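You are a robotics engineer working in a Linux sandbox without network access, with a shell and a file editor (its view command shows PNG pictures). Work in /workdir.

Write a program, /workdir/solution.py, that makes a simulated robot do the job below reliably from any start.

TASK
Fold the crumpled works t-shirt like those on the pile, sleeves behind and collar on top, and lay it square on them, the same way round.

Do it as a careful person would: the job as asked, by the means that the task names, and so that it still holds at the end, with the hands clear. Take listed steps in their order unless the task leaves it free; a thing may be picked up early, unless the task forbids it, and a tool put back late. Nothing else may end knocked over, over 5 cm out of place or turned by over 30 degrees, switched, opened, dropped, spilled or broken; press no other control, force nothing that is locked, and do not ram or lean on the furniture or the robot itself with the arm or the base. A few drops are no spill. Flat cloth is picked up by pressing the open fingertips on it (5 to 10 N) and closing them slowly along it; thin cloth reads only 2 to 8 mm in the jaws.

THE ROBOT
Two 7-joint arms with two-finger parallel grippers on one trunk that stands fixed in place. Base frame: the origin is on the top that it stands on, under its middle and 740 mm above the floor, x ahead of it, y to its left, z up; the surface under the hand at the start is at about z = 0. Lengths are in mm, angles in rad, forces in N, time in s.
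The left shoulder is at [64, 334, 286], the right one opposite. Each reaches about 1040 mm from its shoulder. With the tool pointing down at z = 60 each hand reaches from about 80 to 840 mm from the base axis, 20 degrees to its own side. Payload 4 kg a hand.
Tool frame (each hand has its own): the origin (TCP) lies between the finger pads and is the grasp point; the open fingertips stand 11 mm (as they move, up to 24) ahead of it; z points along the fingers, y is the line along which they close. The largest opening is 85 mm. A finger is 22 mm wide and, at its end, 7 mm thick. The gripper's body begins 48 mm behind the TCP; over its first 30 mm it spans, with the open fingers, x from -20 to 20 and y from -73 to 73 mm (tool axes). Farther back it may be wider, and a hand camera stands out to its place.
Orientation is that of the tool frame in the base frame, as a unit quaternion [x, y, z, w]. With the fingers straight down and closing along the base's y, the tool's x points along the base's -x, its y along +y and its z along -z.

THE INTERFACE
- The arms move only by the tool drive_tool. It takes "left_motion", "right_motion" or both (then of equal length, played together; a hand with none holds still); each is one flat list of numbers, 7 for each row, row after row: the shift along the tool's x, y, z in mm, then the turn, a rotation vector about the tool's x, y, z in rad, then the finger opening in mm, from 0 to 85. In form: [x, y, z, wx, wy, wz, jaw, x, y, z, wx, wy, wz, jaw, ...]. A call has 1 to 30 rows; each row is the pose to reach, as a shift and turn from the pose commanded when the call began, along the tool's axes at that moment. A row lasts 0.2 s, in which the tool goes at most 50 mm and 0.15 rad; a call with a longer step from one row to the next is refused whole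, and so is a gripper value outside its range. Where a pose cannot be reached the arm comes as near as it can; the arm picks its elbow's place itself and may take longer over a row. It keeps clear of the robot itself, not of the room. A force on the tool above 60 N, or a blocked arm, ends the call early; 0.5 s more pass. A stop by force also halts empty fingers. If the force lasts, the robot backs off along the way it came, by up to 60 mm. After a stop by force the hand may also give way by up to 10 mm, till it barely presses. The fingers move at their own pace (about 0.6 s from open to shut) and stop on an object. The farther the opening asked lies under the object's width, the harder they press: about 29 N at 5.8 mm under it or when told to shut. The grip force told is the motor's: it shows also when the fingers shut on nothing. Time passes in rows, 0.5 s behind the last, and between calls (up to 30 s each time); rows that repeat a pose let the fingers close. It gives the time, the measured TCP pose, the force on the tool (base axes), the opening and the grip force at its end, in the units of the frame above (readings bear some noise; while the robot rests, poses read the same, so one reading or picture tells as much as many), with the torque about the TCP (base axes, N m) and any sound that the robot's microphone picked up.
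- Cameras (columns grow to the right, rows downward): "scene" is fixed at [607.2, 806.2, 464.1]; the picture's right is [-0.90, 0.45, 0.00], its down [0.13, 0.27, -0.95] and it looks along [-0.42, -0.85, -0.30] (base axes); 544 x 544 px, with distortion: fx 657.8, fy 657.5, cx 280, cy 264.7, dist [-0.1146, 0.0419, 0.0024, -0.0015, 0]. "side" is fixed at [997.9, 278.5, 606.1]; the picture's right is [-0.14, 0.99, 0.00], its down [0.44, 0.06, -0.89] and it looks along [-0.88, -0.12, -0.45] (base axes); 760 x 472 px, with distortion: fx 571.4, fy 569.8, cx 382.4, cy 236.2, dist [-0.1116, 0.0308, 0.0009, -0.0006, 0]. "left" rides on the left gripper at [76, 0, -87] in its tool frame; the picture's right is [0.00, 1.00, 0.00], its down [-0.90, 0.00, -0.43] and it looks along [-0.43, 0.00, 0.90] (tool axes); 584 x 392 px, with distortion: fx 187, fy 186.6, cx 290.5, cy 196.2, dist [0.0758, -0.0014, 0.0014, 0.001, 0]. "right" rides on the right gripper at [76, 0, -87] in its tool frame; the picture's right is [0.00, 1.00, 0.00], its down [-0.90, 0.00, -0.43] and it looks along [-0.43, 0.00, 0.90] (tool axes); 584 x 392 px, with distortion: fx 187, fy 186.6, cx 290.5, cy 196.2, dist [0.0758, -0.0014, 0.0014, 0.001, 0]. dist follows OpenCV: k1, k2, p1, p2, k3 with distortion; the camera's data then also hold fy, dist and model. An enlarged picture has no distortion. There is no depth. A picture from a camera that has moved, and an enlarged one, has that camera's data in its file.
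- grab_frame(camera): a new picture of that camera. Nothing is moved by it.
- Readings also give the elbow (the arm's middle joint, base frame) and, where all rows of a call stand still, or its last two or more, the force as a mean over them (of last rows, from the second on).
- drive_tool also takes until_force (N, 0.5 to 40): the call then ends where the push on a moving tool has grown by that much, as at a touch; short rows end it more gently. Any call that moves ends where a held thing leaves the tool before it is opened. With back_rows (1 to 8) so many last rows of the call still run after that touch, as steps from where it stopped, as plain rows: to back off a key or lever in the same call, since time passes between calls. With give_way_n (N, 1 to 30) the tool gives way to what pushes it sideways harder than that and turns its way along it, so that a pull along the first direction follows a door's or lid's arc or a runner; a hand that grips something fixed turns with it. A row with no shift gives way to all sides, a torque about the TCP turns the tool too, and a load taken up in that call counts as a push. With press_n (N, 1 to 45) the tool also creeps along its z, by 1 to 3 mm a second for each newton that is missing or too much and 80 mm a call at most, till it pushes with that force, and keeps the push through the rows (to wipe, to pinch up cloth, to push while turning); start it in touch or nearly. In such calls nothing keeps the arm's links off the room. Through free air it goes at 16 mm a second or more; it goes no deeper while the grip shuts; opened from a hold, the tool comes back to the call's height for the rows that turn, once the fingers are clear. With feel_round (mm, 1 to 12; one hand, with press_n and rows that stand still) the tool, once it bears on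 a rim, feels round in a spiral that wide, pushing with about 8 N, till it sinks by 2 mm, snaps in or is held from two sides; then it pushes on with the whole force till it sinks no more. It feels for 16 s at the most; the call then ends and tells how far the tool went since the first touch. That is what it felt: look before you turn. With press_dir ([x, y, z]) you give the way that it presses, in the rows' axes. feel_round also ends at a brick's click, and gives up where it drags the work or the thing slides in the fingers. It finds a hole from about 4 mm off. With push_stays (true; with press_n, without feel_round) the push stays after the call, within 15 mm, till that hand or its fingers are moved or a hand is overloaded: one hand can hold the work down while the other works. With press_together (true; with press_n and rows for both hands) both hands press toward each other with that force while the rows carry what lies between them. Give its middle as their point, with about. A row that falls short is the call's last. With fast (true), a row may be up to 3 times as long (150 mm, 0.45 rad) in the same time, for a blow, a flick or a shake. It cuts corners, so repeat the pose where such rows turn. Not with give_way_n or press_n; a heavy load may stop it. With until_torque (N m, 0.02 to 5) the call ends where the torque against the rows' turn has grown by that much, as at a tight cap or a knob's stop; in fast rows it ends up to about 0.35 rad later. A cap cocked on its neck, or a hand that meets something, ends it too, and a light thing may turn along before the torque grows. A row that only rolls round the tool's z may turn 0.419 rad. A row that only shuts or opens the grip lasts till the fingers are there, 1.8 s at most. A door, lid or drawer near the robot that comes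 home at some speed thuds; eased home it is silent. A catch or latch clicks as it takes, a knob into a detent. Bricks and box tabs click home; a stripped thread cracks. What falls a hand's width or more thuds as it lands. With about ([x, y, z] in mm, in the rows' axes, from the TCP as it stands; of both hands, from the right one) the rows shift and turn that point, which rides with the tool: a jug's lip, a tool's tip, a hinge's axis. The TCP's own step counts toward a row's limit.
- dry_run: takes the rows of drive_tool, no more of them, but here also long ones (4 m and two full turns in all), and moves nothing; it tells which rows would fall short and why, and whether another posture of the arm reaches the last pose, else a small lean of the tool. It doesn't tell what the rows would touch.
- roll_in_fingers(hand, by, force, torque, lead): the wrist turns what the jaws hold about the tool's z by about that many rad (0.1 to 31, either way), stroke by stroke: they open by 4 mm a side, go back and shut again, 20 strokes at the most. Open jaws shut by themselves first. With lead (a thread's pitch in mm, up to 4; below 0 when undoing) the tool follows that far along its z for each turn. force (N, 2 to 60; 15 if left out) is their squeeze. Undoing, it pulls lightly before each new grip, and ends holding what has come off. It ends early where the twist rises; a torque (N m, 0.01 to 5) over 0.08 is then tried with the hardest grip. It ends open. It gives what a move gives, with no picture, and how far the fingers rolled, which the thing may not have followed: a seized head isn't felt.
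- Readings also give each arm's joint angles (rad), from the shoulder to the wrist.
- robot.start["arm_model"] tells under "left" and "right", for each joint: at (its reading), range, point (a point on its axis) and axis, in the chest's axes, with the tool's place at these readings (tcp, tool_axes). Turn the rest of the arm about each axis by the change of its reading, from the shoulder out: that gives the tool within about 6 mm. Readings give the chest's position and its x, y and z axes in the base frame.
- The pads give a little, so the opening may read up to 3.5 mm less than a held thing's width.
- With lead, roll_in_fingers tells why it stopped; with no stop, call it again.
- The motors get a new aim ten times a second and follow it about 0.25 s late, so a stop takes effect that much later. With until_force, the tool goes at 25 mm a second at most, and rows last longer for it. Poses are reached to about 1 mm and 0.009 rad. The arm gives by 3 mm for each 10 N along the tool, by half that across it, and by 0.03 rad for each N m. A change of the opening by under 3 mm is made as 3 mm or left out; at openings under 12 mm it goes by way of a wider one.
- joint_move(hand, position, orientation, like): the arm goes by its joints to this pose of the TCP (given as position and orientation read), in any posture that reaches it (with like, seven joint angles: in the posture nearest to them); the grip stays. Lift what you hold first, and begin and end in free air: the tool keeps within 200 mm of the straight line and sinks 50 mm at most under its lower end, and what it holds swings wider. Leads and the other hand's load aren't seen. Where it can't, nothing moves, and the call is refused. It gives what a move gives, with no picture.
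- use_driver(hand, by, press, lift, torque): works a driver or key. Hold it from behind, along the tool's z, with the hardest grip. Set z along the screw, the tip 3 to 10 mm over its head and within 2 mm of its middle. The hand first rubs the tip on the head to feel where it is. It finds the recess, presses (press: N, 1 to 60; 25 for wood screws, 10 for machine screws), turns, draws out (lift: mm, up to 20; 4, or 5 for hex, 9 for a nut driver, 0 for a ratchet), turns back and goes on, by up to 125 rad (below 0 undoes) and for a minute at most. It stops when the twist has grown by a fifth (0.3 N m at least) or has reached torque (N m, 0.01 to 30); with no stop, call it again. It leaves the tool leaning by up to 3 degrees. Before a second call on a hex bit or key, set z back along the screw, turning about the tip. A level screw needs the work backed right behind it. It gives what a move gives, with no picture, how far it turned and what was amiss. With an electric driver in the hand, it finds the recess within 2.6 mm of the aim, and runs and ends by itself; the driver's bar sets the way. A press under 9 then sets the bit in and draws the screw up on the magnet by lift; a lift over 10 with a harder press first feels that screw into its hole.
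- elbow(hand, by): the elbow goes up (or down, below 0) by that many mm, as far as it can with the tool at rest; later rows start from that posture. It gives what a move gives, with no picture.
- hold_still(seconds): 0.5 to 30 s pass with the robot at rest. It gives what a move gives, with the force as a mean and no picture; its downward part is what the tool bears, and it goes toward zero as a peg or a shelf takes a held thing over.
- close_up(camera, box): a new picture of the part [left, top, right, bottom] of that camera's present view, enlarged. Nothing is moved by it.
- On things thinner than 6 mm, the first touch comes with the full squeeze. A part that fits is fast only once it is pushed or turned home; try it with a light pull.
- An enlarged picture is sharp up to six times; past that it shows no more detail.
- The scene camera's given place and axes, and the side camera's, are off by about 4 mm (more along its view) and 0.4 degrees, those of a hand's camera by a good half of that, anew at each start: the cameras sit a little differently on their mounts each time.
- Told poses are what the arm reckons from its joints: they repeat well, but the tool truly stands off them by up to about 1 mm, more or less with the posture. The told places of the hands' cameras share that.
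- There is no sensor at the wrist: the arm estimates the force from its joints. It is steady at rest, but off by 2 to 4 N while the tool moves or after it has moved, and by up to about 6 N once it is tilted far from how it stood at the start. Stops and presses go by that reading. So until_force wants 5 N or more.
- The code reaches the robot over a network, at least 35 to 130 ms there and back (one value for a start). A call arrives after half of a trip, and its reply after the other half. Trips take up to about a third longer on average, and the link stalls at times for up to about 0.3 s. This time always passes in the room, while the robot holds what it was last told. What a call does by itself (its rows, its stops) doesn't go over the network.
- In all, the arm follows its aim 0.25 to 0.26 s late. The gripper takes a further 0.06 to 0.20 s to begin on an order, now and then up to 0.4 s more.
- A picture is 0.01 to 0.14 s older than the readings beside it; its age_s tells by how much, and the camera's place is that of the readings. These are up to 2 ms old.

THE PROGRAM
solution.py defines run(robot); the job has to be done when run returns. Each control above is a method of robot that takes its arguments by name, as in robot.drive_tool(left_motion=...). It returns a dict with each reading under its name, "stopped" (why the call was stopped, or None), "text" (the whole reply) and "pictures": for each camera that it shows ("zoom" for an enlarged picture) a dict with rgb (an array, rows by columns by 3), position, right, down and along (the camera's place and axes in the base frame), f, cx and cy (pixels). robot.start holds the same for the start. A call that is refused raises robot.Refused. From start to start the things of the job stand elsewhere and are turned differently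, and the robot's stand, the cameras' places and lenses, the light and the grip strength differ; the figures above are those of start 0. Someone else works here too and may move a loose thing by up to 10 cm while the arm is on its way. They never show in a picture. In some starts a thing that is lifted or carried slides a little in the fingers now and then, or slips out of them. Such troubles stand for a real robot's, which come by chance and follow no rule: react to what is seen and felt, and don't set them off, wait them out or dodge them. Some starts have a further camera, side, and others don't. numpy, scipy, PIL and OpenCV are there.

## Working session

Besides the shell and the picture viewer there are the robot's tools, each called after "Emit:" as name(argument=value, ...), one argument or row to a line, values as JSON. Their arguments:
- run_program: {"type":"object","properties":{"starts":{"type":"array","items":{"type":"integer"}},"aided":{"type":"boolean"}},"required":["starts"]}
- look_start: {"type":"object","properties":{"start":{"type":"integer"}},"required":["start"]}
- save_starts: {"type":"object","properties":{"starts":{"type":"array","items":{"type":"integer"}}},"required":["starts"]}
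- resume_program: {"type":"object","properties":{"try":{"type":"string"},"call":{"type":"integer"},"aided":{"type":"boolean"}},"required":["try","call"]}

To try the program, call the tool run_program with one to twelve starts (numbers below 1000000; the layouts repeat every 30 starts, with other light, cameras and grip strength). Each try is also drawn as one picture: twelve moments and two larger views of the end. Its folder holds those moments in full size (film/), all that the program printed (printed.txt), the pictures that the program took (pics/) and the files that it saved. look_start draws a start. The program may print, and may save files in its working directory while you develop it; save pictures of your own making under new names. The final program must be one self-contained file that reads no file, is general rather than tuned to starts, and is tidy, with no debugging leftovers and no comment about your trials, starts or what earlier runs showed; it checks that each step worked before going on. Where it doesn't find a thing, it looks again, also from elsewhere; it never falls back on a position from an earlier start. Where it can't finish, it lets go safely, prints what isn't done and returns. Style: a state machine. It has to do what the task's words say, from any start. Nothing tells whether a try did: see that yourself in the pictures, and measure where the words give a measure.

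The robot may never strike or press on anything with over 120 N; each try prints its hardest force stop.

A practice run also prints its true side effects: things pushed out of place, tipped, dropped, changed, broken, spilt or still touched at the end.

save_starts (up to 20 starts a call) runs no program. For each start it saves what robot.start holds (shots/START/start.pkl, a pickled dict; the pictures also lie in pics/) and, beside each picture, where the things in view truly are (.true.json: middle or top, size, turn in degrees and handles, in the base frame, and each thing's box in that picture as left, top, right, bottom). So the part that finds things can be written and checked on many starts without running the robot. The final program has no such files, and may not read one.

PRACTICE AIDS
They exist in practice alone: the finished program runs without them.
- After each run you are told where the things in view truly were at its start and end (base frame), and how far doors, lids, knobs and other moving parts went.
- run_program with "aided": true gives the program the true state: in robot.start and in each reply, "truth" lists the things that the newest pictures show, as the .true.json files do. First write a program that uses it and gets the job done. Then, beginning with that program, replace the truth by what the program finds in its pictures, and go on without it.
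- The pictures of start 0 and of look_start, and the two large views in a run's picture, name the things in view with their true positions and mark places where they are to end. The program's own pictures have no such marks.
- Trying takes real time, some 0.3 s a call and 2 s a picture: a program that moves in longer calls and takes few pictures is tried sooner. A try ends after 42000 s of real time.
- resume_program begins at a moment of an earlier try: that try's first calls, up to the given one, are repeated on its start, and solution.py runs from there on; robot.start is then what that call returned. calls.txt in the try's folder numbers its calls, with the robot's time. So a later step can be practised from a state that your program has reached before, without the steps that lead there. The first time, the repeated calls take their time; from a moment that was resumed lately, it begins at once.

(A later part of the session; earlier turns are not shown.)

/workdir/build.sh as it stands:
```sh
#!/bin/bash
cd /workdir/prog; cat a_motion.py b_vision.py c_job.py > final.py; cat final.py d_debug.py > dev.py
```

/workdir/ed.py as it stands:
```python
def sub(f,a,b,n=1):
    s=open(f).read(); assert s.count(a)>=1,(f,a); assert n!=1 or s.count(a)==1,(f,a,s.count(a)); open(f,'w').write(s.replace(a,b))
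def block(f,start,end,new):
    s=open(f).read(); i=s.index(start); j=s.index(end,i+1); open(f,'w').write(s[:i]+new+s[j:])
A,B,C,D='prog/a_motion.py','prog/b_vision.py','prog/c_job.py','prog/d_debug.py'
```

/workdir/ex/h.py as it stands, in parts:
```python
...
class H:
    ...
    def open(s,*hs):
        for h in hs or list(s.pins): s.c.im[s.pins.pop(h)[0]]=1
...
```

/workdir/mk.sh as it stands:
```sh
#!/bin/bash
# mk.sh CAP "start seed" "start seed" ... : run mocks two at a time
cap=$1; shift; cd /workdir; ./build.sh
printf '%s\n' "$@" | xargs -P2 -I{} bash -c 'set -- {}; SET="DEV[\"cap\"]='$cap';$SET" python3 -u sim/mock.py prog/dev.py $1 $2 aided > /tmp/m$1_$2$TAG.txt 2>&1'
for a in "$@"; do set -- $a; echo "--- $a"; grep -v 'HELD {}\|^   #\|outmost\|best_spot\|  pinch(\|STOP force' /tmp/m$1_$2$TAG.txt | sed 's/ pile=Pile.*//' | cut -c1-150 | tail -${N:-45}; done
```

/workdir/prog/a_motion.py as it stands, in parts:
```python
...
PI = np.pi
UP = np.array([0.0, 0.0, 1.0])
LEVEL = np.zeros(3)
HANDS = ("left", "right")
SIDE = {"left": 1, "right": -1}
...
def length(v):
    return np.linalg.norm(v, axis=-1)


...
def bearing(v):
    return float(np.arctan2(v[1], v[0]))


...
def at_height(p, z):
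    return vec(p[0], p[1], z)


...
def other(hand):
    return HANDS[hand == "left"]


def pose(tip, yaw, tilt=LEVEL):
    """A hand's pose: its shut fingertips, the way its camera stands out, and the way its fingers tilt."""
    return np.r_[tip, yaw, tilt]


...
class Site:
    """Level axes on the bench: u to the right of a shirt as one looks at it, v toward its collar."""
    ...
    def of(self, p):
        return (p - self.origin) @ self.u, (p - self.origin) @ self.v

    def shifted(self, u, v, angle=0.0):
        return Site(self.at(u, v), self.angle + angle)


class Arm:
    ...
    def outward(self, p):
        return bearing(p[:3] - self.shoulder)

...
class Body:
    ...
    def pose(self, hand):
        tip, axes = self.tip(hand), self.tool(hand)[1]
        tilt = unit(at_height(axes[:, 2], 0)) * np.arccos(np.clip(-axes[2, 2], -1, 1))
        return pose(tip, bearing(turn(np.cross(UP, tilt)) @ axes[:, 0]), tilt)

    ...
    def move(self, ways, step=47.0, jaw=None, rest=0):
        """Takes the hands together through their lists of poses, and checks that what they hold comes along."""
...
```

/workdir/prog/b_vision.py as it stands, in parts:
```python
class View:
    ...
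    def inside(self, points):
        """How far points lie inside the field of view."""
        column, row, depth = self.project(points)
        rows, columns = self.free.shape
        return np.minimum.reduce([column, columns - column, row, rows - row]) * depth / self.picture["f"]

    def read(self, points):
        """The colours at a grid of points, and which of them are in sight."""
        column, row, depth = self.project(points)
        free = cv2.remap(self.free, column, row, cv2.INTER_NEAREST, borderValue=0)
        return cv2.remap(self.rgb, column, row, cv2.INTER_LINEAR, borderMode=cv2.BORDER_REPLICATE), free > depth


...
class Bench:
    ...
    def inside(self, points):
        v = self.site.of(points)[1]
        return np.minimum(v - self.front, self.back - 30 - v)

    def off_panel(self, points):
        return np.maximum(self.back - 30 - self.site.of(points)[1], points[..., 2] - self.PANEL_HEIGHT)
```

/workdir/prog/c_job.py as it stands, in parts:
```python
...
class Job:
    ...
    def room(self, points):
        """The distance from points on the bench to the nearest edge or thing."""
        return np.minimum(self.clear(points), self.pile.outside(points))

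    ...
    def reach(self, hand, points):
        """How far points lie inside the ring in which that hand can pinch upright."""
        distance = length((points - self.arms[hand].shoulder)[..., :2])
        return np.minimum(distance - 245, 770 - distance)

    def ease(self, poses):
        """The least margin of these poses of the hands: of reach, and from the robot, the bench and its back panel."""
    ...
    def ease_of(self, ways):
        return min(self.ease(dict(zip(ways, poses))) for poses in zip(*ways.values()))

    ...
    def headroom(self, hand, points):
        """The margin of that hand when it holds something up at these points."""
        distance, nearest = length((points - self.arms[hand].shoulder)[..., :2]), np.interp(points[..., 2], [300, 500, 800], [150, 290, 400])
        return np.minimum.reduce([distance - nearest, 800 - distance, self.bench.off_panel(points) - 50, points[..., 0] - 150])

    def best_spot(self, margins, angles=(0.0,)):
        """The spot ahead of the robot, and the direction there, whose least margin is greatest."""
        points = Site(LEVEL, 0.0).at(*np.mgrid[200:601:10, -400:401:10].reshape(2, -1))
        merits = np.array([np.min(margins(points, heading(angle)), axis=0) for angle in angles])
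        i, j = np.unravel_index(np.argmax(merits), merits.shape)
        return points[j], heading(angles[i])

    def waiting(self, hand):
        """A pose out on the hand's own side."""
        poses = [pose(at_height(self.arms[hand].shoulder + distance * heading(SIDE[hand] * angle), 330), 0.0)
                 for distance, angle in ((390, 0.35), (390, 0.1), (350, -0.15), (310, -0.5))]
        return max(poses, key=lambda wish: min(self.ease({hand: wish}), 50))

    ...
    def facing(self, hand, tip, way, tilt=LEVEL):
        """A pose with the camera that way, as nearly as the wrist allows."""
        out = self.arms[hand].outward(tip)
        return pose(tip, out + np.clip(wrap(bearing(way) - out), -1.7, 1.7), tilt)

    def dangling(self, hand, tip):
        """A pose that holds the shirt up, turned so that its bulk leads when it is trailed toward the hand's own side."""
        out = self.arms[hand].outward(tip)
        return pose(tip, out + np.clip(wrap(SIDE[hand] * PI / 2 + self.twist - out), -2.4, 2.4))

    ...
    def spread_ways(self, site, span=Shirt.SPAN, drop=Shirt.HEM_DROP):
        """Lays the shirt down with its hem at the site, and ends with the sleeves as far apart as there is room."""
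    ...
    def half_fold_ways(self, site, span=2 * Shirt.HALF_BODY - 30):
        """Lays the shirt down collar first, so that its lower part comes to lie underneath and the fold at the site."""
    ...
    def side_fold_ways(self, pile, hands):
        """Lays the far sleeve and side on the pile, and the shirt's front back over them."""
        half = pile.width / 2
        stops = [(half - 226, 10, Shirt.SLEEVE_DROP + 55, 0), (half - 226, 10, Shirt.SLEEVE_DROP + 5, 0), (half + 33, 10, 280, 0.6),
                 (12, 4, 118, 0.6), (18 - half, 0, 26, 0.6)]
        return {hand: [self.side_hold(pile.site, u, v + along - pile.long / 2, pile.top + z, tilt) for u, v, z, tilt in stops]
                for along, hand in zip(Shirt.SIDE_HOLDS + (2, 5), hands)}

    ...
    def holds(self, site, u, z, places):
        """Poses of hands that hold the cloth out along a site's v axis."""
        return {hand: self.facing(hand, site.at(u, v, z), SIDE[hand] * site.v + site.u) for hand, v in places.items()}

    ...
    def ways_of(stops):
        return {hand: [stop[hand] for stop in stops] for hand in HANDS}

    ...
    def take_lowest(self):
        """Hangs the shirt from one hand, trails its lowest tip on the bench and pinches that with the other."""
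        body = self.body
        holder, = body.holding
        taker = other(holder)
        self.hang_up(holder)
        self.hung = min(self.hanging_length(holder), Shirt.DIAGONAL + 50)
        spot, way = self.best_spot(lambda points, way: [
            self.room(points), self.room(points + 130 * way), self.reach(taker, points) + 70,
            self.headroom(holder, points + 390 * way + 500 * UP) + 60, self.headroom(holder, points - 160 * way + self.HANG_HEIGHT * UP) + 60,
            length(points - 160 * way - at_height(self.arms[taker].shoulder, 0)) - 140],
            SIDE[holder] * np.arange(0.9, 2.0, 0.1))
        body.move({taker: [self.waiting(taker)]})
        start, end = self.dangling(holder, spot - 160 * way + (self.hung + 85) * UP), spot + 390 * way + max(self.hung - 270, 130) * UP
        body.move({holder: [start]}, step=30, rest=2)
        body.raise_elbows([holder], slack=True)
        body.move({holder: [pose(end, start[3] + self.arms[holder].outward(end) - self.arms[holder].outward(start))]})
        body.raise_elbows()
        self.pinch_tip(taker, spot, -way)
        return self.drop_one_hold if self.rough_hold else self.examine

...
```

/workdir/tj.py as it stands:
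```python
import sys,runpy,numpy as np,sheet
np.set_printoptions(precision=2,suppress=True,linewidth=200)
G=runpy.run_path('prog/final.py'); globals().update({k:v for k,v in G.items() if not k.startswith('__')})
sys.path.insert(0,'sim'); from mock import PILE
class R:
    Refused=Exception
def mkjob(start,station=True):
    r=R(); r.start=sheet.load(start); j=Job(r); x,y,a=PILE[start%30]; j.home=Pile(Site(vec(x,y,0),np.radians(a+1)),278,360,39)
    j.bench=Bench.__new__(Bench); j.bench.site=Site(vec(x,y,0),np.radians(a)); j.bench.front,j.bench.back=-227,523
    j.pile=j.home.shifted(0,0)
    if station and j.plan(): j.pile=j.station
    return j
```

```bash
cd /workdir && ./build.sh && cat > t11.py <<'EOF'
from tj import *
def sleeve(j, hem_hand, span=730, drop=480, lobe=None, angles=np.arange(-0.2, 0.21, 0.1), extra=False):
    self=j; self.span, self.drop = span, drop
    self.lobe_place = lobe if lobe is not None else SIDE[hem_hand]*60
    sleeve_hand=other(hem_hand)
    places = {hand: SIDE[hand] * self.span / 2 - self.lobe_place for hand in HANDS}
    stops = [(55, self.drop + 30), (-90, self.drop - 55), (-160, self.drop - 130)]
    def m(points, way):
        r=[self.room(points + 30 * way), self.room(points - 120 * way), self.reach(hem_hand, points) + 40,
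            self.bench.inside(points - 160 * way + places[sleeve_hand] * np.cross(UP, way)) + 230,
            *(self.headroom(hand, points + u * way + v * np.cross(UP, way) + z * UP) + 100 for hand, v in places.items() for u, z in stops)]
        if extra: r+=[self.bench.off_panel(points + u * way + v * np.cross(UP, way) + z * UP) - extra for hand, v in places.items() for u, z in stops]
        return r
    spot, way = self.best_spot(m, angles)
    site = Site(spot, bearing(way))
    ways = self.ways_of([self.holds(site, u, z, places) for u, z in stops])
    ways[hem_hand] += self.holds(site, -175, 70, {hem_hand: places[hem_hand] - 50 * SIDE[hem_hand]}).values()
    ways[sleeve_hand] += self.holds(site, -160, self.drop - 150, {sleeve_hand: places[sleeve_hand] - 100 * SIDE[sleeve_hand]}).values()
    print('  hem',hem_hand,'spot',spot[:2],'ang %.1f'%bearing(way),'merit %.0f'%min(m(spot,way)),np.round(m(spot,way)[:4]),'ease',[round(self.ease(dict(zip(ways,p)))) for p in zip(*ways.values())],'v',{h:[round(j.bench.site.of(p[:3])[1]) for p in w] for h,w in ways.items()})
if __name__=='__main__':
  for s in map(int,sys.argv[1:]):
    j=mkjob(s); print(s, j.home.site.of(j.station.site.origin), j.hem_at, j.fold_at, j.side_hands, j.home.site.of(LEVEL))
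    for h in HANDS:
        sleeve(j,h); sleeve(j,h,angles=np.arange(-0.5,0.61,0.1),extra=60)
EOF
python3 t11.py 16 10 7 1; grep -n "take_sleeve\|ORACLE" runs/014_start46/log.txt runs/014_start67/log.txt runs/014_start44/log.txt | cut -c1-200
```

```text
16 (np.float64(25.000000000000007), np.float64(170.00000000000003)) (0, -171) (-140, -190) ('right', 'left') (np.float64(-625.2869469849451), np.float64(34.252502539908036))
  hem left spot [ 340. -160.] ang 0.0 merit 128 [134. 177. 245. 194.] ease [72, 90, 100, 84] v {'left': [405, 303, 253, 207], 'right': [-111, -214, -263, -192]}
  hem left spot [ 310. -240.] ang -0.0 merit 100 [100. 108. 187. 116.] ease [100, 100, 100, 20] v {'left': [327, 225, 175, 129], 'right': [-189, -291, -341, -270]}
  hem right spot [ 330. -210.] ang -0.1 merit 90 [104. 150.  90. 387.] ease [36, 51, 57, 100] v {'left': [472, 380, 336, 259], 'right': [-93, -185, -229, -200]}
  hem right spot [ 320. -270.] ang 0.1 merit 62 [ 74.  99.  62. 519.] ease [100, 100, 100, 100] v {'left': [370, 258, 204, 141], 'right': [-92, -204, -258, -238]}
10 (np.float64(-200.0), np.float64(250.0)) (0, -260) (-260, -215) ('left', 'right') (np.float64(-578.1287280276164), np.float64(-116.92807117698638))
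  hem left spot [420. 250.] ang 0.0 merit 164 [170. 203. 164. 590.] ease [100, 100, 100, 100] v {'left': [348, 203, 133, 118], 'right': [348, 203, 133, 133]}
  hem left spot [380. 240.] ang -0.0 merit 125 [210. 169. 127. 550.] ease [100, 100, 100, 100] v {'left': [308, 163, 93, 78], 'right': [308, 163, 93, 93]}
  hem right spot [400. 190.] ang 0.0 merit 189 [190. 211. 189. 570.] ease [100, 100, 100, 100] v {'left': [328, 183, 113, 113], 'right': [328, 183, 113, 98]}
  hem right spot [360. 170.] ang -0.0 merit 145 [230. 191. 227. 530.] ease [100, 100, 100, 96] v {'left': [288, 143, 73, 73], 'right': [288, 143, 73, 58]}
7 (np.float64(0.0), np.float64(0.0)) (0, -171) (-180, -190) ('right', 'left') (np.float64(-624.2539052638283), np.float64(133.95171429608192))
  hem left spot [410. 100.] ang 0.0 merit 105 [108. 212. 214. 173.] ease [100, 100, 98, 100] v {'left': [81, 183, 233, 208], 'right': [-436, -333, -284, -213]}
  hem left spot [410. 100.] ang -0.0 merit 105 [108. 212. 214. 173.] ease [100, 100, 98, 100] v {'left': [81, 183, 233, 208], 'right': [-436, -333, -284, -213]}
  hem right spot [380. 100.] ang 0.1 merit 126 [126. 180. 274. 368.] ease [100, 100, 67, 100] v {'left': [219, 311, 355, 278], 'right': [-346, -254, -210, -162]}
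  hem right spot [390. 110.] ang -0.1 merit 115 [117. 202. 260. 405.] ease [100, 100, 100, 100] v {'left': [151, 264, 318, 255], 'right': [-311, -198, -144, -101]}
1 (np.float64(-224.99999999999994), np.float64(-6.37180992430682e-14)) (0, -171) (-140, -190) ('right', 'left') (np.float64(-823.6276473462967), np.float64(137.43179590911308))
  hem left spot [400.  80.] ang 0.0 merit 96 [103. 196. 217. 166.] ease [100, 100, 87, 100] v {'left': [74, 176, 226, 201], 'right': [-443, -340, -291, -220]}
  hem left spot [400.  80.] ang -0.0 merit 96 [103. 196. 217. 166.] ease [100, 100, 87, 100] v {'left': [74, 176, 226, 201], 'right': [-443, -340, -291, -220]}
  hem right spot [380.  80.] ang 0.1 merit 112 [115. 174. 290. 382.] ease [100, 100, 81, 84] v {'left': [205, 297, 341, 264], 'right': [-360, -268, -224, -176]}
  hem right spot [390.  80.] ang -0.0 merit 110 [110. 187. 284. 406.] ease [100, 100, 100, 96] v {'left': [165, 268, 317, 247], 'right': [-351, -248, -199, -153]}
runs/014_start46/log.txt:104:  ORACLE near [[532. 795. 637.  17.] [462.  23. 489. 766.]] drop [306.  -9. 394.  -6.] vision take_sleeve truth take_sleeve span=764 drop=360.0 at=-140
runs/014_start46/log.txt:105:== take_sleeve t=123.2 span=764.1 drop=360.0 at=int64 holding=['left', 'right'] pile=Pile([ 493.79 -313.4 ],316.3,282x362,40)
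runs/014_start46/log.txt:156:  ORACLE near [[580. 782. 439.  29.] [458.  22. 487. 761.]] drop [340. -20. 250.  27.] vision drop_one_hold truth drop_one_hold span=751 drop=360.0 at=-140
runs/014_start46/log.txt:196:  ORACLE near [[568. 798. 599.  86.] [415.  23. 506. 791.]] drop [290. -12. 388.  72.] vision take_sleeve truth take_sleeve span=765 drop=380.0 at=-70
runs/014_start46/log.txt:197:== take_sleeve t=227.4 span=764.8 drop=380.0 at=int64 holding=['right', 'left'] pile=Pile([ 493.79 -313.4 ],316.3,282x362,40)
runs/014_start46/log.txt:257:  ORACLE near [[ 33. 436. 818. 450.] [834. 558.  16. 697.]] drop [-13. 283. -11. 385.] vision take_sleeve truth take_sleeve span=794 drop=380.0 at=175
runs/014_start46/log.txt:258:== take_sleeve t=301.4 span=794.3 drop=380.0 at=int64 holding=['right', 'left'] pile=Pile([ 493.79 -313.4 ],316.3,282x362,40)
runs/014_start67/log.txt:89:  ORACLE near [[428.  12. 507. 779.] [516. 774. 634.  18.]] drop [264.   9. 413.  11.] vision take_sleeve truth take_sleeve span=757 drop=420.0 at=85
runs/014_start67/log.txt:90:== take_sleeve t=103.8 span=757.2 drop=420.0 at=int64 holding=['right', 'left'] pile=Pile([533.47 355.87],46.4,281x363,37)
runs/014_start67/log.txt:115:  ORACLE near [[742. 507.   7. 681.] [481. 726. 677.  19.]] drop [465. 486.   2.  12.] vision spread truth spread span=660 drop=480.0 at=85
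runs/014_start44/log.txt:118:  ORACLE near [[487. 599. 580.  32.] [447.   6.  33. 578.]] drop [358.  10.  28.  20.] vision drop_one_hold truth drop_one_hold span=587 drop=None at=None
runs/014_start44/log.txt:159:  ORACLE near [[530. 658. 636.  20.] [454.  10.  35. 654.]] drop [362.   9.  24.  11.] vision drop_one_hold truth drop_one_hold span=644 drop=None at=None
runs/014_start44/log.txt:197:  ORACLE near [[525. 781. 672.  19.] [446.  13. 446. 782.]] drop [288.  18. 386.  13.] vision take_sleeve truth take_sleeve span=770 drop=395.0 at=-130
runs/014_start44/log.txt:198:== take_sleeve t=247.1 span=770.1 drop=395.0 at=int64 holding=['left', 'right'] pile=Pile([ 421.15 -256.4 ],271.3,282x363,39)
runs/014_start44/log.txt:223:  ORACLE near [[482. 750. 718.  19.] [751. 509.  12. 705.]] drop [467. 492.  -4.  12.] vision spread truth spread span=694 drop=490.0 at=-130
```

```bash
cd /workdir && cat > t11b.py <<'EOF'
from t11 import *
for s in map(int,sys.argv[1:]):
    j=mkjob(s); print(s)
    for h in HANDS:
        kw=dict(span=765,drop=390,lobe=SIDE[h]*140)
        sleeve(j,h,**kw); sleeve(j,h,angles=np.arange(-0.5,0.51,0.1),extra=30,**kw)
EOF
python3 t11b.py 16 7 10 0 | cut -c1-230
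```

```text
16
  hem left spot [ 360. -130.] ang 0.0 merit 140 [140. 178. 261. 160.] ease [46, 99, 100, 84] v {'left': [396, 294, 244, 198], 'right': [-145, -247, -297, -226]}
  hem left spot [ 350. -170.] ang 0.1 merit 116 [122. 176. 232. 153.] ease [47, 100, 100, 39] v {'left': [347, 234, 180, 137], 'right': [-138, -250, -304, -241]}
  hem right spot [ 330. -270.] ang 0.0 merit 65 [ 65. 112.  72. 401.] ease [3, 21, 71, 100] v {'left': [474, 372, 322, 251], 'right': [-67, -169, -219, -194]}
  hem right spot [ 320. -300.] ang 0.1 merit 52 [ 53.  92.  57. 479.] ease [38, 95, 94, 100] v {'left': [411, 299, 244, 181], 'right': [-73, -186, -240, -220]}
7
  hem left spot [390. 100.] ang 0.0 merit 119 [122. 193. 197. 119.] ease [100, 95, 68, 100] v {'left': [51, 153, 203, 178], 'right': [-490, -388, -338, -268]}
  hem left spot [390. 100.] ang -0.0 merit 119 [122. 193. 197. 119.] ease [100, 95, 68, 100] v {'left': [51, 153, 203, 178], 'right': [-490, -388, -338, -268]}
  hem right spot [370. 100.] ang -0.1 merit 136 [136. 179. 280. 336.] ease [100, 90, 36, 83] v {'left': [220, 333, 387, 323], 'right': [-264, -152, -98, -54]}
  hem right spot [380.  90.] ang -0.2 merit 120 [120. 191. 282. 383.] ease [100, 100, 83, 73] v {'left': [161, 282, 340, 285], 'right': [-262, -141, -83, -43]}
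10
  hem left spot [410. -50.] ang 0.0 merit 180 [180. 184. 293. 580.] ease [77, 100, 100, 100] v {'left': [338, 193, 123, 108], 'right': [338, 193, 123, 123]}
  hem left spot [370. -70.] ang -0.0 merit 160 [162. 165. 301. 540.] ease [100, 100, 100, 100] v {'left': [298, 153, 83, 68], 'right': [298, 153, 83, 83]}
  hem right spot [400.  80.] ang 0.0 merit 190 [190. 196. 277. 570.] ease [87, 100, 100, 100] v {'left': [328, 183, 113, 113], 'right': [328, 183, 113, 98]}
  hem right spot [370.  60.] ang -0.0 merit 160 [220. 162. 293. 540.] ease [100, 100, 100, 100] v {'left': [298, 153, 83, 83], 'right': [298, 153, 83, 68]}
0
  hem left spot [380.  80.] ang 0.0 merit 110 [117. 177. 201. 112.] ease [100, 86, 65, 100] v {'left': [43, 146, 196, 171], 'right': [-497, -395, -345, -275]}
  hem left spot [380.  80.] ang -0.0 merit 110 [117. 177. 201. 112.] ease [100, 86, 65, 100] v {'left': [43, 146, 196, 171], 'right': [-497, -395, -345, -275]}
  hem right spot [350.  70.] ang 0.0 merit 131 [131. 145. 289. 315.] ease [100, 64, 14, 85] v {'left': [256, 358, 408, 337], 'right': [-285, -183, -133, -87]}
  hem right spot [370.  80.] ang -0.2 merit 115 [120. 178. 296. 383.] ease [100, 100, 83, 69] v {'left': [161, 282, 340, 285], 'right': [-262, -141, -83, -43]}
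```

```bash
cd /workdir && python3 - <<'EOF'
from ed import *
block(C,"""        spot, way = self.best_spot(lambda points, way: [
            self.room(points + 30 * way)""","        site = Site(spot, bearing(way))\n        ways = self.ways_of([self.holds(site, u, z, places)",'''
        def margins(points, way):
            across = np.cross(UP, way)
            tips = [(hand, points + u * way + v * across + z * UP) for hand, v in places.items() for u, z in stops]
            return [self.room(points + 30 * way), self.room(points - 120 * way), self.reach(hem_hand, points) + 40,
                    self.bench.inside(points - 160 * way + places[sleeve_hand] * across) + 230,
                    *(np.minimum(self.headroom(hand, tip) + 100, self.bench.off_panel(tip) - 30) for hand, tip in tips)]

        spot, way = self.best_spot(margins, np.arange(-0.2, 0.21, 0.1))
''')
EOF
./build.sh; sed -n '/def take_sleeve/,/def spread(/p' prog/c_job.py; cat > t12.py <<'EOF'
from tj import *
import time
for s in map(int,sys.argv[1:]):
    t=time.time(); j=mkjob(s); self=j
    print(s,'station',np.round(j.home.site.of(j.station.site.origin)), j.hem_at, j.fold_at, j.side_hands,'plan %.1fs'%(time.time()-t))
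    site=j.pile.site
    print('   spread %.0f half %.0f sides %.0f'%(j.ease_of(j.spread_ways(site.shifted(*j.hem_at))), j.ease_of(j.half_fold_ways(site.shifted(*j.fold_at))), j.ease_of(j.side_fold_ways(j.pile,j.side_hands))))
    for holder in HANDS:
      taker=other(holder)
      spot, way = self.best_spot(lambda points, way: [
            self.room(points), self.room(points + 130 * way), self.reach(taker, points) + 70,
            self.headroom(holder, points + 390 * way + 500 * UP) + 60, self.headroom(holder, points - 160 * way + self.HANG_HEIGHT * UP) + 60,
            length(points - 160 * way - at_height(self.arms[taker].shoulder, 0)) - 140],
            SIDE[holder] * np.arange(0.9, 2.0, 0.1))
      out=[]
      for tw in (2.1,2.1+2*PI/3,2.1+4*PI/3):
        self.twist=tw
        for hung in (760,520):
          start, end = self.dangling(holder, spot - 160 * way + (hung + 85) * UP), spot + 390 * way + max(hung - 270, 130) * UP
          end=pose(end, start[3] + self.arms[holder].outward(end) - self.arms[holder].outward(start))
          out.append((round(self.ease({holder:start,taker:self.waiting(taker)})), round(self.ease({holder:end,taker:self.waiting(taker)})), round(self.ease({holder:end,taker:self.facing(taker,spot,-way)}))))
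      print('   ',holder,spot[:2],'%.1f'%bearing(way),out)
EOF
python3 t12.py 7 1 0 2 10 14 25 28 16
```

```text
    def take_sleeve(self):
        """With the diagonal held, trails the free sleeve on the bench; the hand that has the hem changes to it."""
        body, hem_hand, sleeve_hand = self.body, self.hem_hand, other(self.hem_hand)
        places = {hand: SIDE[hand] * self.span / 2 - self.lobe_place for hand in HANDS}
        stops = [(55, self.drop + 30), (-90, self.drop - 55), (-160, self.drop - 130)]

        def margins(points, way):
            across = np.cross(UP, way)
            tips = [(hand, points + u * way + v * across + z * UP) for hand, v in places.items() for u, z in stops]
            return [self.room(points + 30 * way), self.room(points - 120 * way), self.reach(hem_hand, points) + 40,
                    self.bench.inside(points - 160 * way + places[sleeve_hand] * across) + 230,
                    *(np.minimum(self.headroom(hand, tip) + 100, self.bench.off_panel(tip) - 30) for hand, tip in tips)]

        spot, way = self.best_spot(margins, np.arange(-0.2, 0.21, 0.1))
        site = Site(spot, bearing(way))
        ways = self.ways_of([self.holds(site, u, z, places) for u, z in stops])
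        body.move({hand: way[:1] for hand, way in ways.items()}, step=32)
        ways[hem_hand] += self.holds(site, -175, 70, {hem_hand: places[hem_hand] - 50 * SIDE[hem_hand]}).values()
        ways[sleeve_hand] += self.holds(site, -160, self.drop - 150, {sleeve_hand: places[sleeve_hand] - 100 * SIDE[sleeve_hand]}).values()
        body.move({hand: way[1:] for hand, way in ways.items()}, step=32)
        body.let_go([hem_hand])
        body.move({hem_hand: [body.offset(hem_hand, 120 * UP)]})
        self.pinch_tip(hem_hand, spot + 25 * way, unit(way + 0.45 * SIDE[hem_hand] * site.v))
        return self.examine

    def spread(self):
7 station [0. 0.] (0, -171) (-180, -190) ('right', 'left') plan 0.2s
   spread 26 half 41 sides 73
    left [310.  20.] 1.2 [(100, 100, 59), (100, 100, 59), (100, 100, 59), (100, 100, 59), (100, 100, 59), (100, 100, 59)]
    right [350. 170.] -1.4 [(100, 100, 59), (33, 100, 59), (100, 100, 59), (37, 100, 59), (100, 100, 59), (60, 100, 59)]
1 station [-225.   -0.] (0, -171) (-140, -190) ('right', 'left') plan 1.1s
   spread 28 half 34 sides 73
    left [310.   0.] 1.3 [(100, 100, 59), (100, 100, 59), (100, 100, 59), (100, 100, 59), (100, 100, 59), (100, 100, 59)]
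    right [340. 150.] -1.4 [(100, 100, 59), (47, 100, 59), (100, 100, 59), (50, 100, 59), (100, 100, 59), (74, 100, 59)]
0 station [-125.   -0.] (0, -171) (-140, -190) ('right', 'left') plan 0.7s
   spread 26 half 34 sides 72
    left [310.   0.] 1.3 [(100, 100, 59), (100, 100, 59), (100, 100, 59), (100, 100, 59), (100, 100, 59), (100, 100, 59)]
    right [340. 150.] -1.4 [(100, 100, 59), (47, 100, 59), (100, 100, 59), (50, 100, 59), (100, 100, 59), (74, 100, 59)]
2 station [-75.  -0.] (0, -171) (-140, -190) ('right', 'left') plan 0.7s
   spread 26 half 33 sides 72
    left [310.   0.] 1.3 [(100, 100, 59), (100, 100, 59), (100, 100, 59), (100, 100, 59), (100, 100, 59), (100, 100, 59)]
    right [340. 150.] -1.4 [(100, 100, 59), (46, 100, 59), (100, 100, 59), (50, 100, 59), (100, 100, 59), (74, 100, 59)]
10 station [-200.  250.] (0, -260) (-260, -215) ('left', 'right') plan 4.8s
   spread 43 half 27 sides 7
    left [420.  90.] 1.5 [(94, 94, 59), (94, 94, 59), (94, 94, 59), (94, 90, 59), (94, 94, 59), (94, 94, 59)]
    right [430. 100.] -1.5 [(94, 94, 59), (94, 68, 59), (94, 94, 59), (94, 92, 59), (94, 94, 59), (94, 94, 59)]
14 station [-375.  250.] (0, -260) (-140, -215) ('right', 'left') plan 5.2s
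   spread 46 half 28 sides 67
    left [450. 100.] 1.5 [(100, 100, 59), (100, 100, 59), (100, 100, 59), (100, 100, 59), (100, 100, 59), (100, 100, 59)]
    right [390. 170.] -1.3 [(100, 100, 59), (44, 80, 59), (100, 100, 59), (46, 100, 59), (100, 100, 59), (69, 100, 59)]
25 station [-375.  250.] (0, -260) (-140, -215) ('right', 'left') plan 4.9s
   spread 46 half 28 sides 67
    left [450. 100.] 1.5 [(100, 100, 59), (100, 100, 59), (100, 100, 59), (100, 100, 59), (100, 100, 59), (100, 100, 59)]
    right [390. 170.] -1.3 [(100, 100, 59), (43, 80, 59), (100, 100, 59), (46, 100, 59), (100, 100, 59), (68, 100, 59)]
28 station [-375.  250.] (0, -260) (-140, -215) ('right', 'left') plan 4.8s
   spread 46 half 28 sides 67
    left [450. 100.] 1.5 [(100, 100, 59), (100, 100, 59), (100, 100, 59), (100, 100, 59), (100, 100, 59), (100, 100, 59)]
    right [390. 170.] -1.3 [(100, 100, 59), (43, 80, 59), (100, 100, 59), (46, 100, 59), (100, 100, 59), (68, 100, 59)]
16 station [ 25. 170.] (0, -171) (-140, -190) ('right', 'left') plan 1.5s
   spread 32 half 26 sides 64
    left [ 330. -220.] 1.5 [(84, 79, 59), (-5, 51, 51), (100, 76, 59), (-9, 10, 10), (83, 79, 59), (23, 31, 31)]
    right [380.  50.] -1.3 [(29, 29, 59), (-54, 29, 59), (29, 29, 59), (-54, 29, 59), (29, 29, 59), (-54, 29, 59)]
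```

```bash
cd /workdir && python3 - <<'EOF'
from ed import *
block(C,"""        spot, way = self.best_spot(lambda points, way: [
            self.room(points), self.room(points + 130 * way), self.reach(taker""","        body.move({holder: [start]}, step=30, rest=2)",'''
        def trail(points, way):
            return points - 160 * way + (self.hung + 85) * UP, points + 390 * way + max(self.hung - 270, 130) * UP

        spot, way = self.best_spot(lambda points, way: [
            self.room(points), self.room(points + 130 * way), self.reach(taker, points) + 70,
            *(np.minimum(self.headroom(holder, tip) + 60, self.bench.off_panel(tip) - 30) for tip in trail(points, way)),
            length(points - 160 * way - at_height(self.arms[taker].shoulder, 0)) - 140], SIDE[holder] * np.arange(0.9, 2.0, 0.1))
        start, end = trail(spot, way)
        start = self.dangling(holder, start)
        body.move({taker: [self.waiting(taker)]})
''')
s=open('t12.py').read()
i=s.index('    for holder in HANDS:')
s=s[:i]+'''    for holder in HANDS:
      taker=other(holder)
      for hung in (760,520):
        self.hung=hung
        def trail(points, way):
            return points - 160 * way + (self.hung + 85) * UP, points + 390 * way + max(self.hung - 270, 130) * UP
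        m=lambda points, way: [
            self.room(points), self.room(points + 130 * way), self.reach(taker, points) + 70,
            *(np.minimum(self.headroom(holder, tip) + 60, self.bench.off_panel(tip) - 30) for tip in trail(points, way)),
            length(points - 160 * way - at_height(self.arms[taker].shoulder, 0)) - 140]
        spot, way = self.best_spot(m, SIDE[holder] * np.arange(0.9, 2.0, 0.1))
        out=[]
        for tw in (2.1,2.1+2*PI/3,2.1+4*PI/3):
          self.twist=tw
          start,end=trail(spot,way); start=self.dangling(holder,start)
          end=pose(end, start[3] + self.arms[holder].outward(end) - self.arms[holder].outward(start))
          out.append((round(self.ease({holder:start,taker:self.waiting(taker)})), round(self.ease({holder:end,taker:self.waiting(taker)})), round(self.ease({holder:end,taker:self.facing(taker,spot,-way)}))))
        print('   ',holder,hung,spot[:2],'%.1f'%bearing(way),np.round(m(spot,way)),out)
'''
open('t12.py','w').write(s)
EOF
./build.sh; sed -n '/def take_lowest/,/def examine(/p' prog/c_job.py; python3 t12.py 7 1 10 14 16
```

```text
    def take_lowest(self):
        """Hangs the shirt from one hand, trails its lowest tip on the bench and pinches that with the other."""
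        body = self.body
        holder, = body.holding
        taker = other(holder)
        self.hang_up(holder)
        self.hung = min(self.hanging_length(holder), Shirt.DIAGONAL + 50)

        def trail(points, way):
            return points - 160 * way + (self.hung + 85) * UP, points + 390 * way + max(self.hung - 270, 130) * UP

        spot, way = self.best_spot(lambda points, way: [
            self.room(points), self.room(points + 130 * way), self.reach(taker, points) + 70,
            *(np.minimum(self.headroom(holder, tip) + 60, self.bench.off_panel(tip) - 30) for tip in trail(points, way)),
            length(points - 160 * way - at_height(self.arms[taker].shoulder, 0)) - 140], SIDE[holder] * np.arange(0.9, 2.0, 0.1))
        start, end = trail(spot, way)
        start = self.dangling(holder, start)
        body.move({taker: [self.waiting(taker)]})
        body.move({holder: [start]}, step=30, rest=2)
        body.raise_elbows([holder], slack=True)
        body.move({holder: [pose(end, start[3] + self.arms[holder].outward(end) - self.arms[holder].outward(start))]})
        body.raise_elbows()
        self.pinch_tip(taker, spot, -way)
        return self.drop_one_hold if self.rough_hold else self.examine

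    def examine(self):
7 station [0. 0.] (0, -171) (-180, -190) ('right', 'left') plan 0.2s
   spread 26 half 41 sides 73
    left 760 [310.  20.] 1.3 [145. 141. 255. 168. 137. 145.] [(100, 100, 59), (100, 100, 59), (100, 100, 59)]
    left 520 [260.  60.] 1.5 [172. 162. 263. 159. 167. 158.] [(100, 100, 59), (100, 100, 59), (100, 100, 59)]
    right 760 [350. 170.] -1.4 [120. 117. 156. 152. 152. 123.] [(100, 100, 59), (100, 100, 59), (100, 100, 59)]
    right 520 [330. 150.] -1.7 [148. 143. 149. 158. 149. 151.] [(57, 100, 59), (60, 100, 59), (82, 100, 59)]
1 station [-225.   -0.] (0, -171) (-140, -190) ('right', 'left') plan 1.1s
   spread 28 half 34 sides 73
    left 760 [310.   0.] 1.3 [131. 130. 239. 177. 134. 132.] [(100, 100, 59), (100, 100, 59), (100, 100, 59)]
    left 520 [300.  20.] 1.6 [152. 146. 249. 215. 152. 170.] [(100, 100, 59), (100, 100, 59), (100, 100, 59)]
    right 760 [340. 150.] -1.4 [116. 109. 158. 174. 136. 114.] [(100, 100, 59), (100, 100, 59), (100, 100, 59)]
    right 520 [320. 140.] -1.7 [137. 143. 147. 171. 136. 143.] [(62, 100, 59), (64, 100, 59), (88, 100, 59)]
10 station [-200.  250.] (0, -260) (-260, -215) ('left', 'right') plan 4.6s
   spread 43 half 27 sides 7
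    left 760 [420. 130.] 1.6 [200. 204. 256. 172. 174. 332.] [(94, 94, 59), (94, 94, 59), (94, 94, 59)]
    left 520 [350.  90.] 1.6 [266. 257. 330. 228. 226. 253.] [(94, 94, 59), (94, 94, 59), (94, 94, 59)]
    right 760 [370.  80.] -1.4 [250. 184. 223. 226. 154. 157.] [(94, 94, 59), (94, 94, 59), (94, 94, 59)]
    right 520 [380.  90.] -1.6 [240. 193. 225. 195. 220. 194.] [(94, 94, 59), (94, 94, 59), (94, 94, 59)]
14 station [-375.  250.] (0, -260) (-140, -215) ('right', 'left') plan 4.5s
   spread 46 half 28 sides 67
    left 760 [470. 160.] 1.7 [200. 217. 201. 202. 197. 403.] [(100, 100, 59), (100, 100, 59), (100, 100, 59)]
    left 520 [400. 130.] 1.6 [238. 274. 268. 230. 251. 317.] [(100, 100, 59), (100, 100, 59), (100, 100, 59)]
    right 760 [390. 170.] -1.3 [278. 152. 192. 146. 146. 147.] [(100, 100, 59), (100, 100, 59), (100, 100, 59)]
    right 520 [390. 170.] -1.3 [278. 152. 192. 146. 146. 147.] [(44, 80, 59), (46, 100, 59), (69, 100, 59)]
16 station [ 25. 170.] (0, -171) (-140, -190) ('right', 'left') plan 1.4s
   spread 32 half 26 sides 64
    left 760 [ 310. -240.] 1.5 [122. 205.  91.  92.  96. 109.] [(65, 83, 60), (95, 76, 60), (68, 82, 60)]
    left 520 [ 330. -180.] 1.8 [149. 210. 134. 127. 128. 167.] [(42, 100, 59), (40, 80, 59), (64, 92, 59)]
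    right 760 [380.  50.] -1.4 [166. 168. 250. 248. 163. 178.] [(29, 29, 59), (29, 29, 59), (29, 29, 59)]
    right 520 [280. -60.] -1.5 [191. 171. 273. 179. 185. 171.] [(29, 29, 59), (29, 29, 59), (29, 29, 59)]
```

```bash
cd /workdir && cat ev2.py | head -50; (SET="Job.REFOLD_UNTIL=0" N=60 ./mk.sh 400 "16 0" "14 0" > /tmp/mk1.txt 2>&1 &) ; sleep 1; echo started
```

```text
import sys; from ev1 import *
run=sys.argv[1]; ims=[]
for s,j,T,last,pile,head in cases(run,[int(x) for x in sys.argv[2:]],'examine','  ORACLE'):
    e=last['scene']; site=Site((T['l']+T['r'])/2,bearing(T['l']-T['r'])-PI/2); view=rview(e['f'],RB(j,T)); j.pile=pile
    z,v,c,seen,ok=plane(view,pile,site,420,600); im=np.clip(c*1.4,0,255).astype('u1')[...,::-1].copy(); im[~seen]//=3; im[~ok,2]=160
    im=cv2.resize(im,None,fx=2,fy=2); tr=[x['tr'] for x in last.values() if x['tr'] and x['call']>=e['call']]
    for nm,p in zip(['H0','H1','S2','S3'],tr[0]['C'] if tr else []):
        q=(int((site.of(p)[1]+420)/2.5),int((600-p[2])/2.5)); cv2.circle(im,q,2,(0,255,0),-1); cv2.putText(im,f'{nm} {site.of(p)[0]:.0f}',q,0,.35,(0,255,0))
    vv,edge=j.lower_edge(view,site,380,570); cv2.polylines(im,[np.c_[(vv+420)/2.5,(600-edge)/2.5].astype(int)],False,(0,255,255))
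    drops=570-edge; low=drops>drops.max()-45; ends=vv[low][[-1,0]]; r=[drops.max()-np.interp(a+50*k,vv,drops) for a,k in zip(ends,(1,-1))]
    cv2.putText(im,f"{s}.{e['n']} {length(T['l']-T['r']):.0f} d{drops.max():.0f} w{np.ptp(vv[low])} r{r[0]:.0f},{r[1]:.0f}",(3,235),0,.5,(0,0,255),2); ims.append(im)
mont(ims,cols=5,w=380,h=270)
started
```

```bash
cd /workdir && python3 ev2.py 014 67 68 69 71 72 60 61 62 83 40 44 46 && grep -h "ORACLE" runs/014_start{67,68,69,71,72,60,61,62,83,40,44,46}/log.txt | sed 's/.*vision/vision/' | cut -c1-70 | awk '{print NR": "$2,$4,$5}' | paste - - - 
```

```text
1: take_sleeve take_sleeve span=757	2: spread spread span=660	3: take_sleeve take_sleeve span=739
4: spread spread span=666	5: take_sleeve take_sleeve span=691	6: spread spread span=654
7: take_sleeve take_sleeve span=710	8: spread spread span=661	9: take_sleeve take_sleeve span=775
10: take_sleeve take_sleeve span=741	11: spread spread span=661	12: take_sleeve take_sleeve span=718
13: spread spread span=663	14: take_sleeve take_sleeve span=763	15: spread spread span=656
16: take_sleeve take_sleeve span=646	17: spread spread span=652	18: take_sleeve take_sleeve span=765
19: spread spread span=650	20: drop_one_hold drop_one_hold span=598	21: take_sleeve drop_one_hold span=698
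22: drop_one_hold drop_one_hold span=536	23: take_sleeve take_sleeve span=785	24: drop_one_hold spread span=691
25: drop_one_hold drop_one_hold span=587	26: drop_one_hold drop_one_hold span=644	27: take_sleeve take_sleeve span=770
28: spread spread span=694	29: take_sleeve take_sleeve span=764	30: drop_one_hold drop_one_hold span=751
31: take_sleeve take_sleeve span=765	32: take_sleeve take_sleeve span=794	
```

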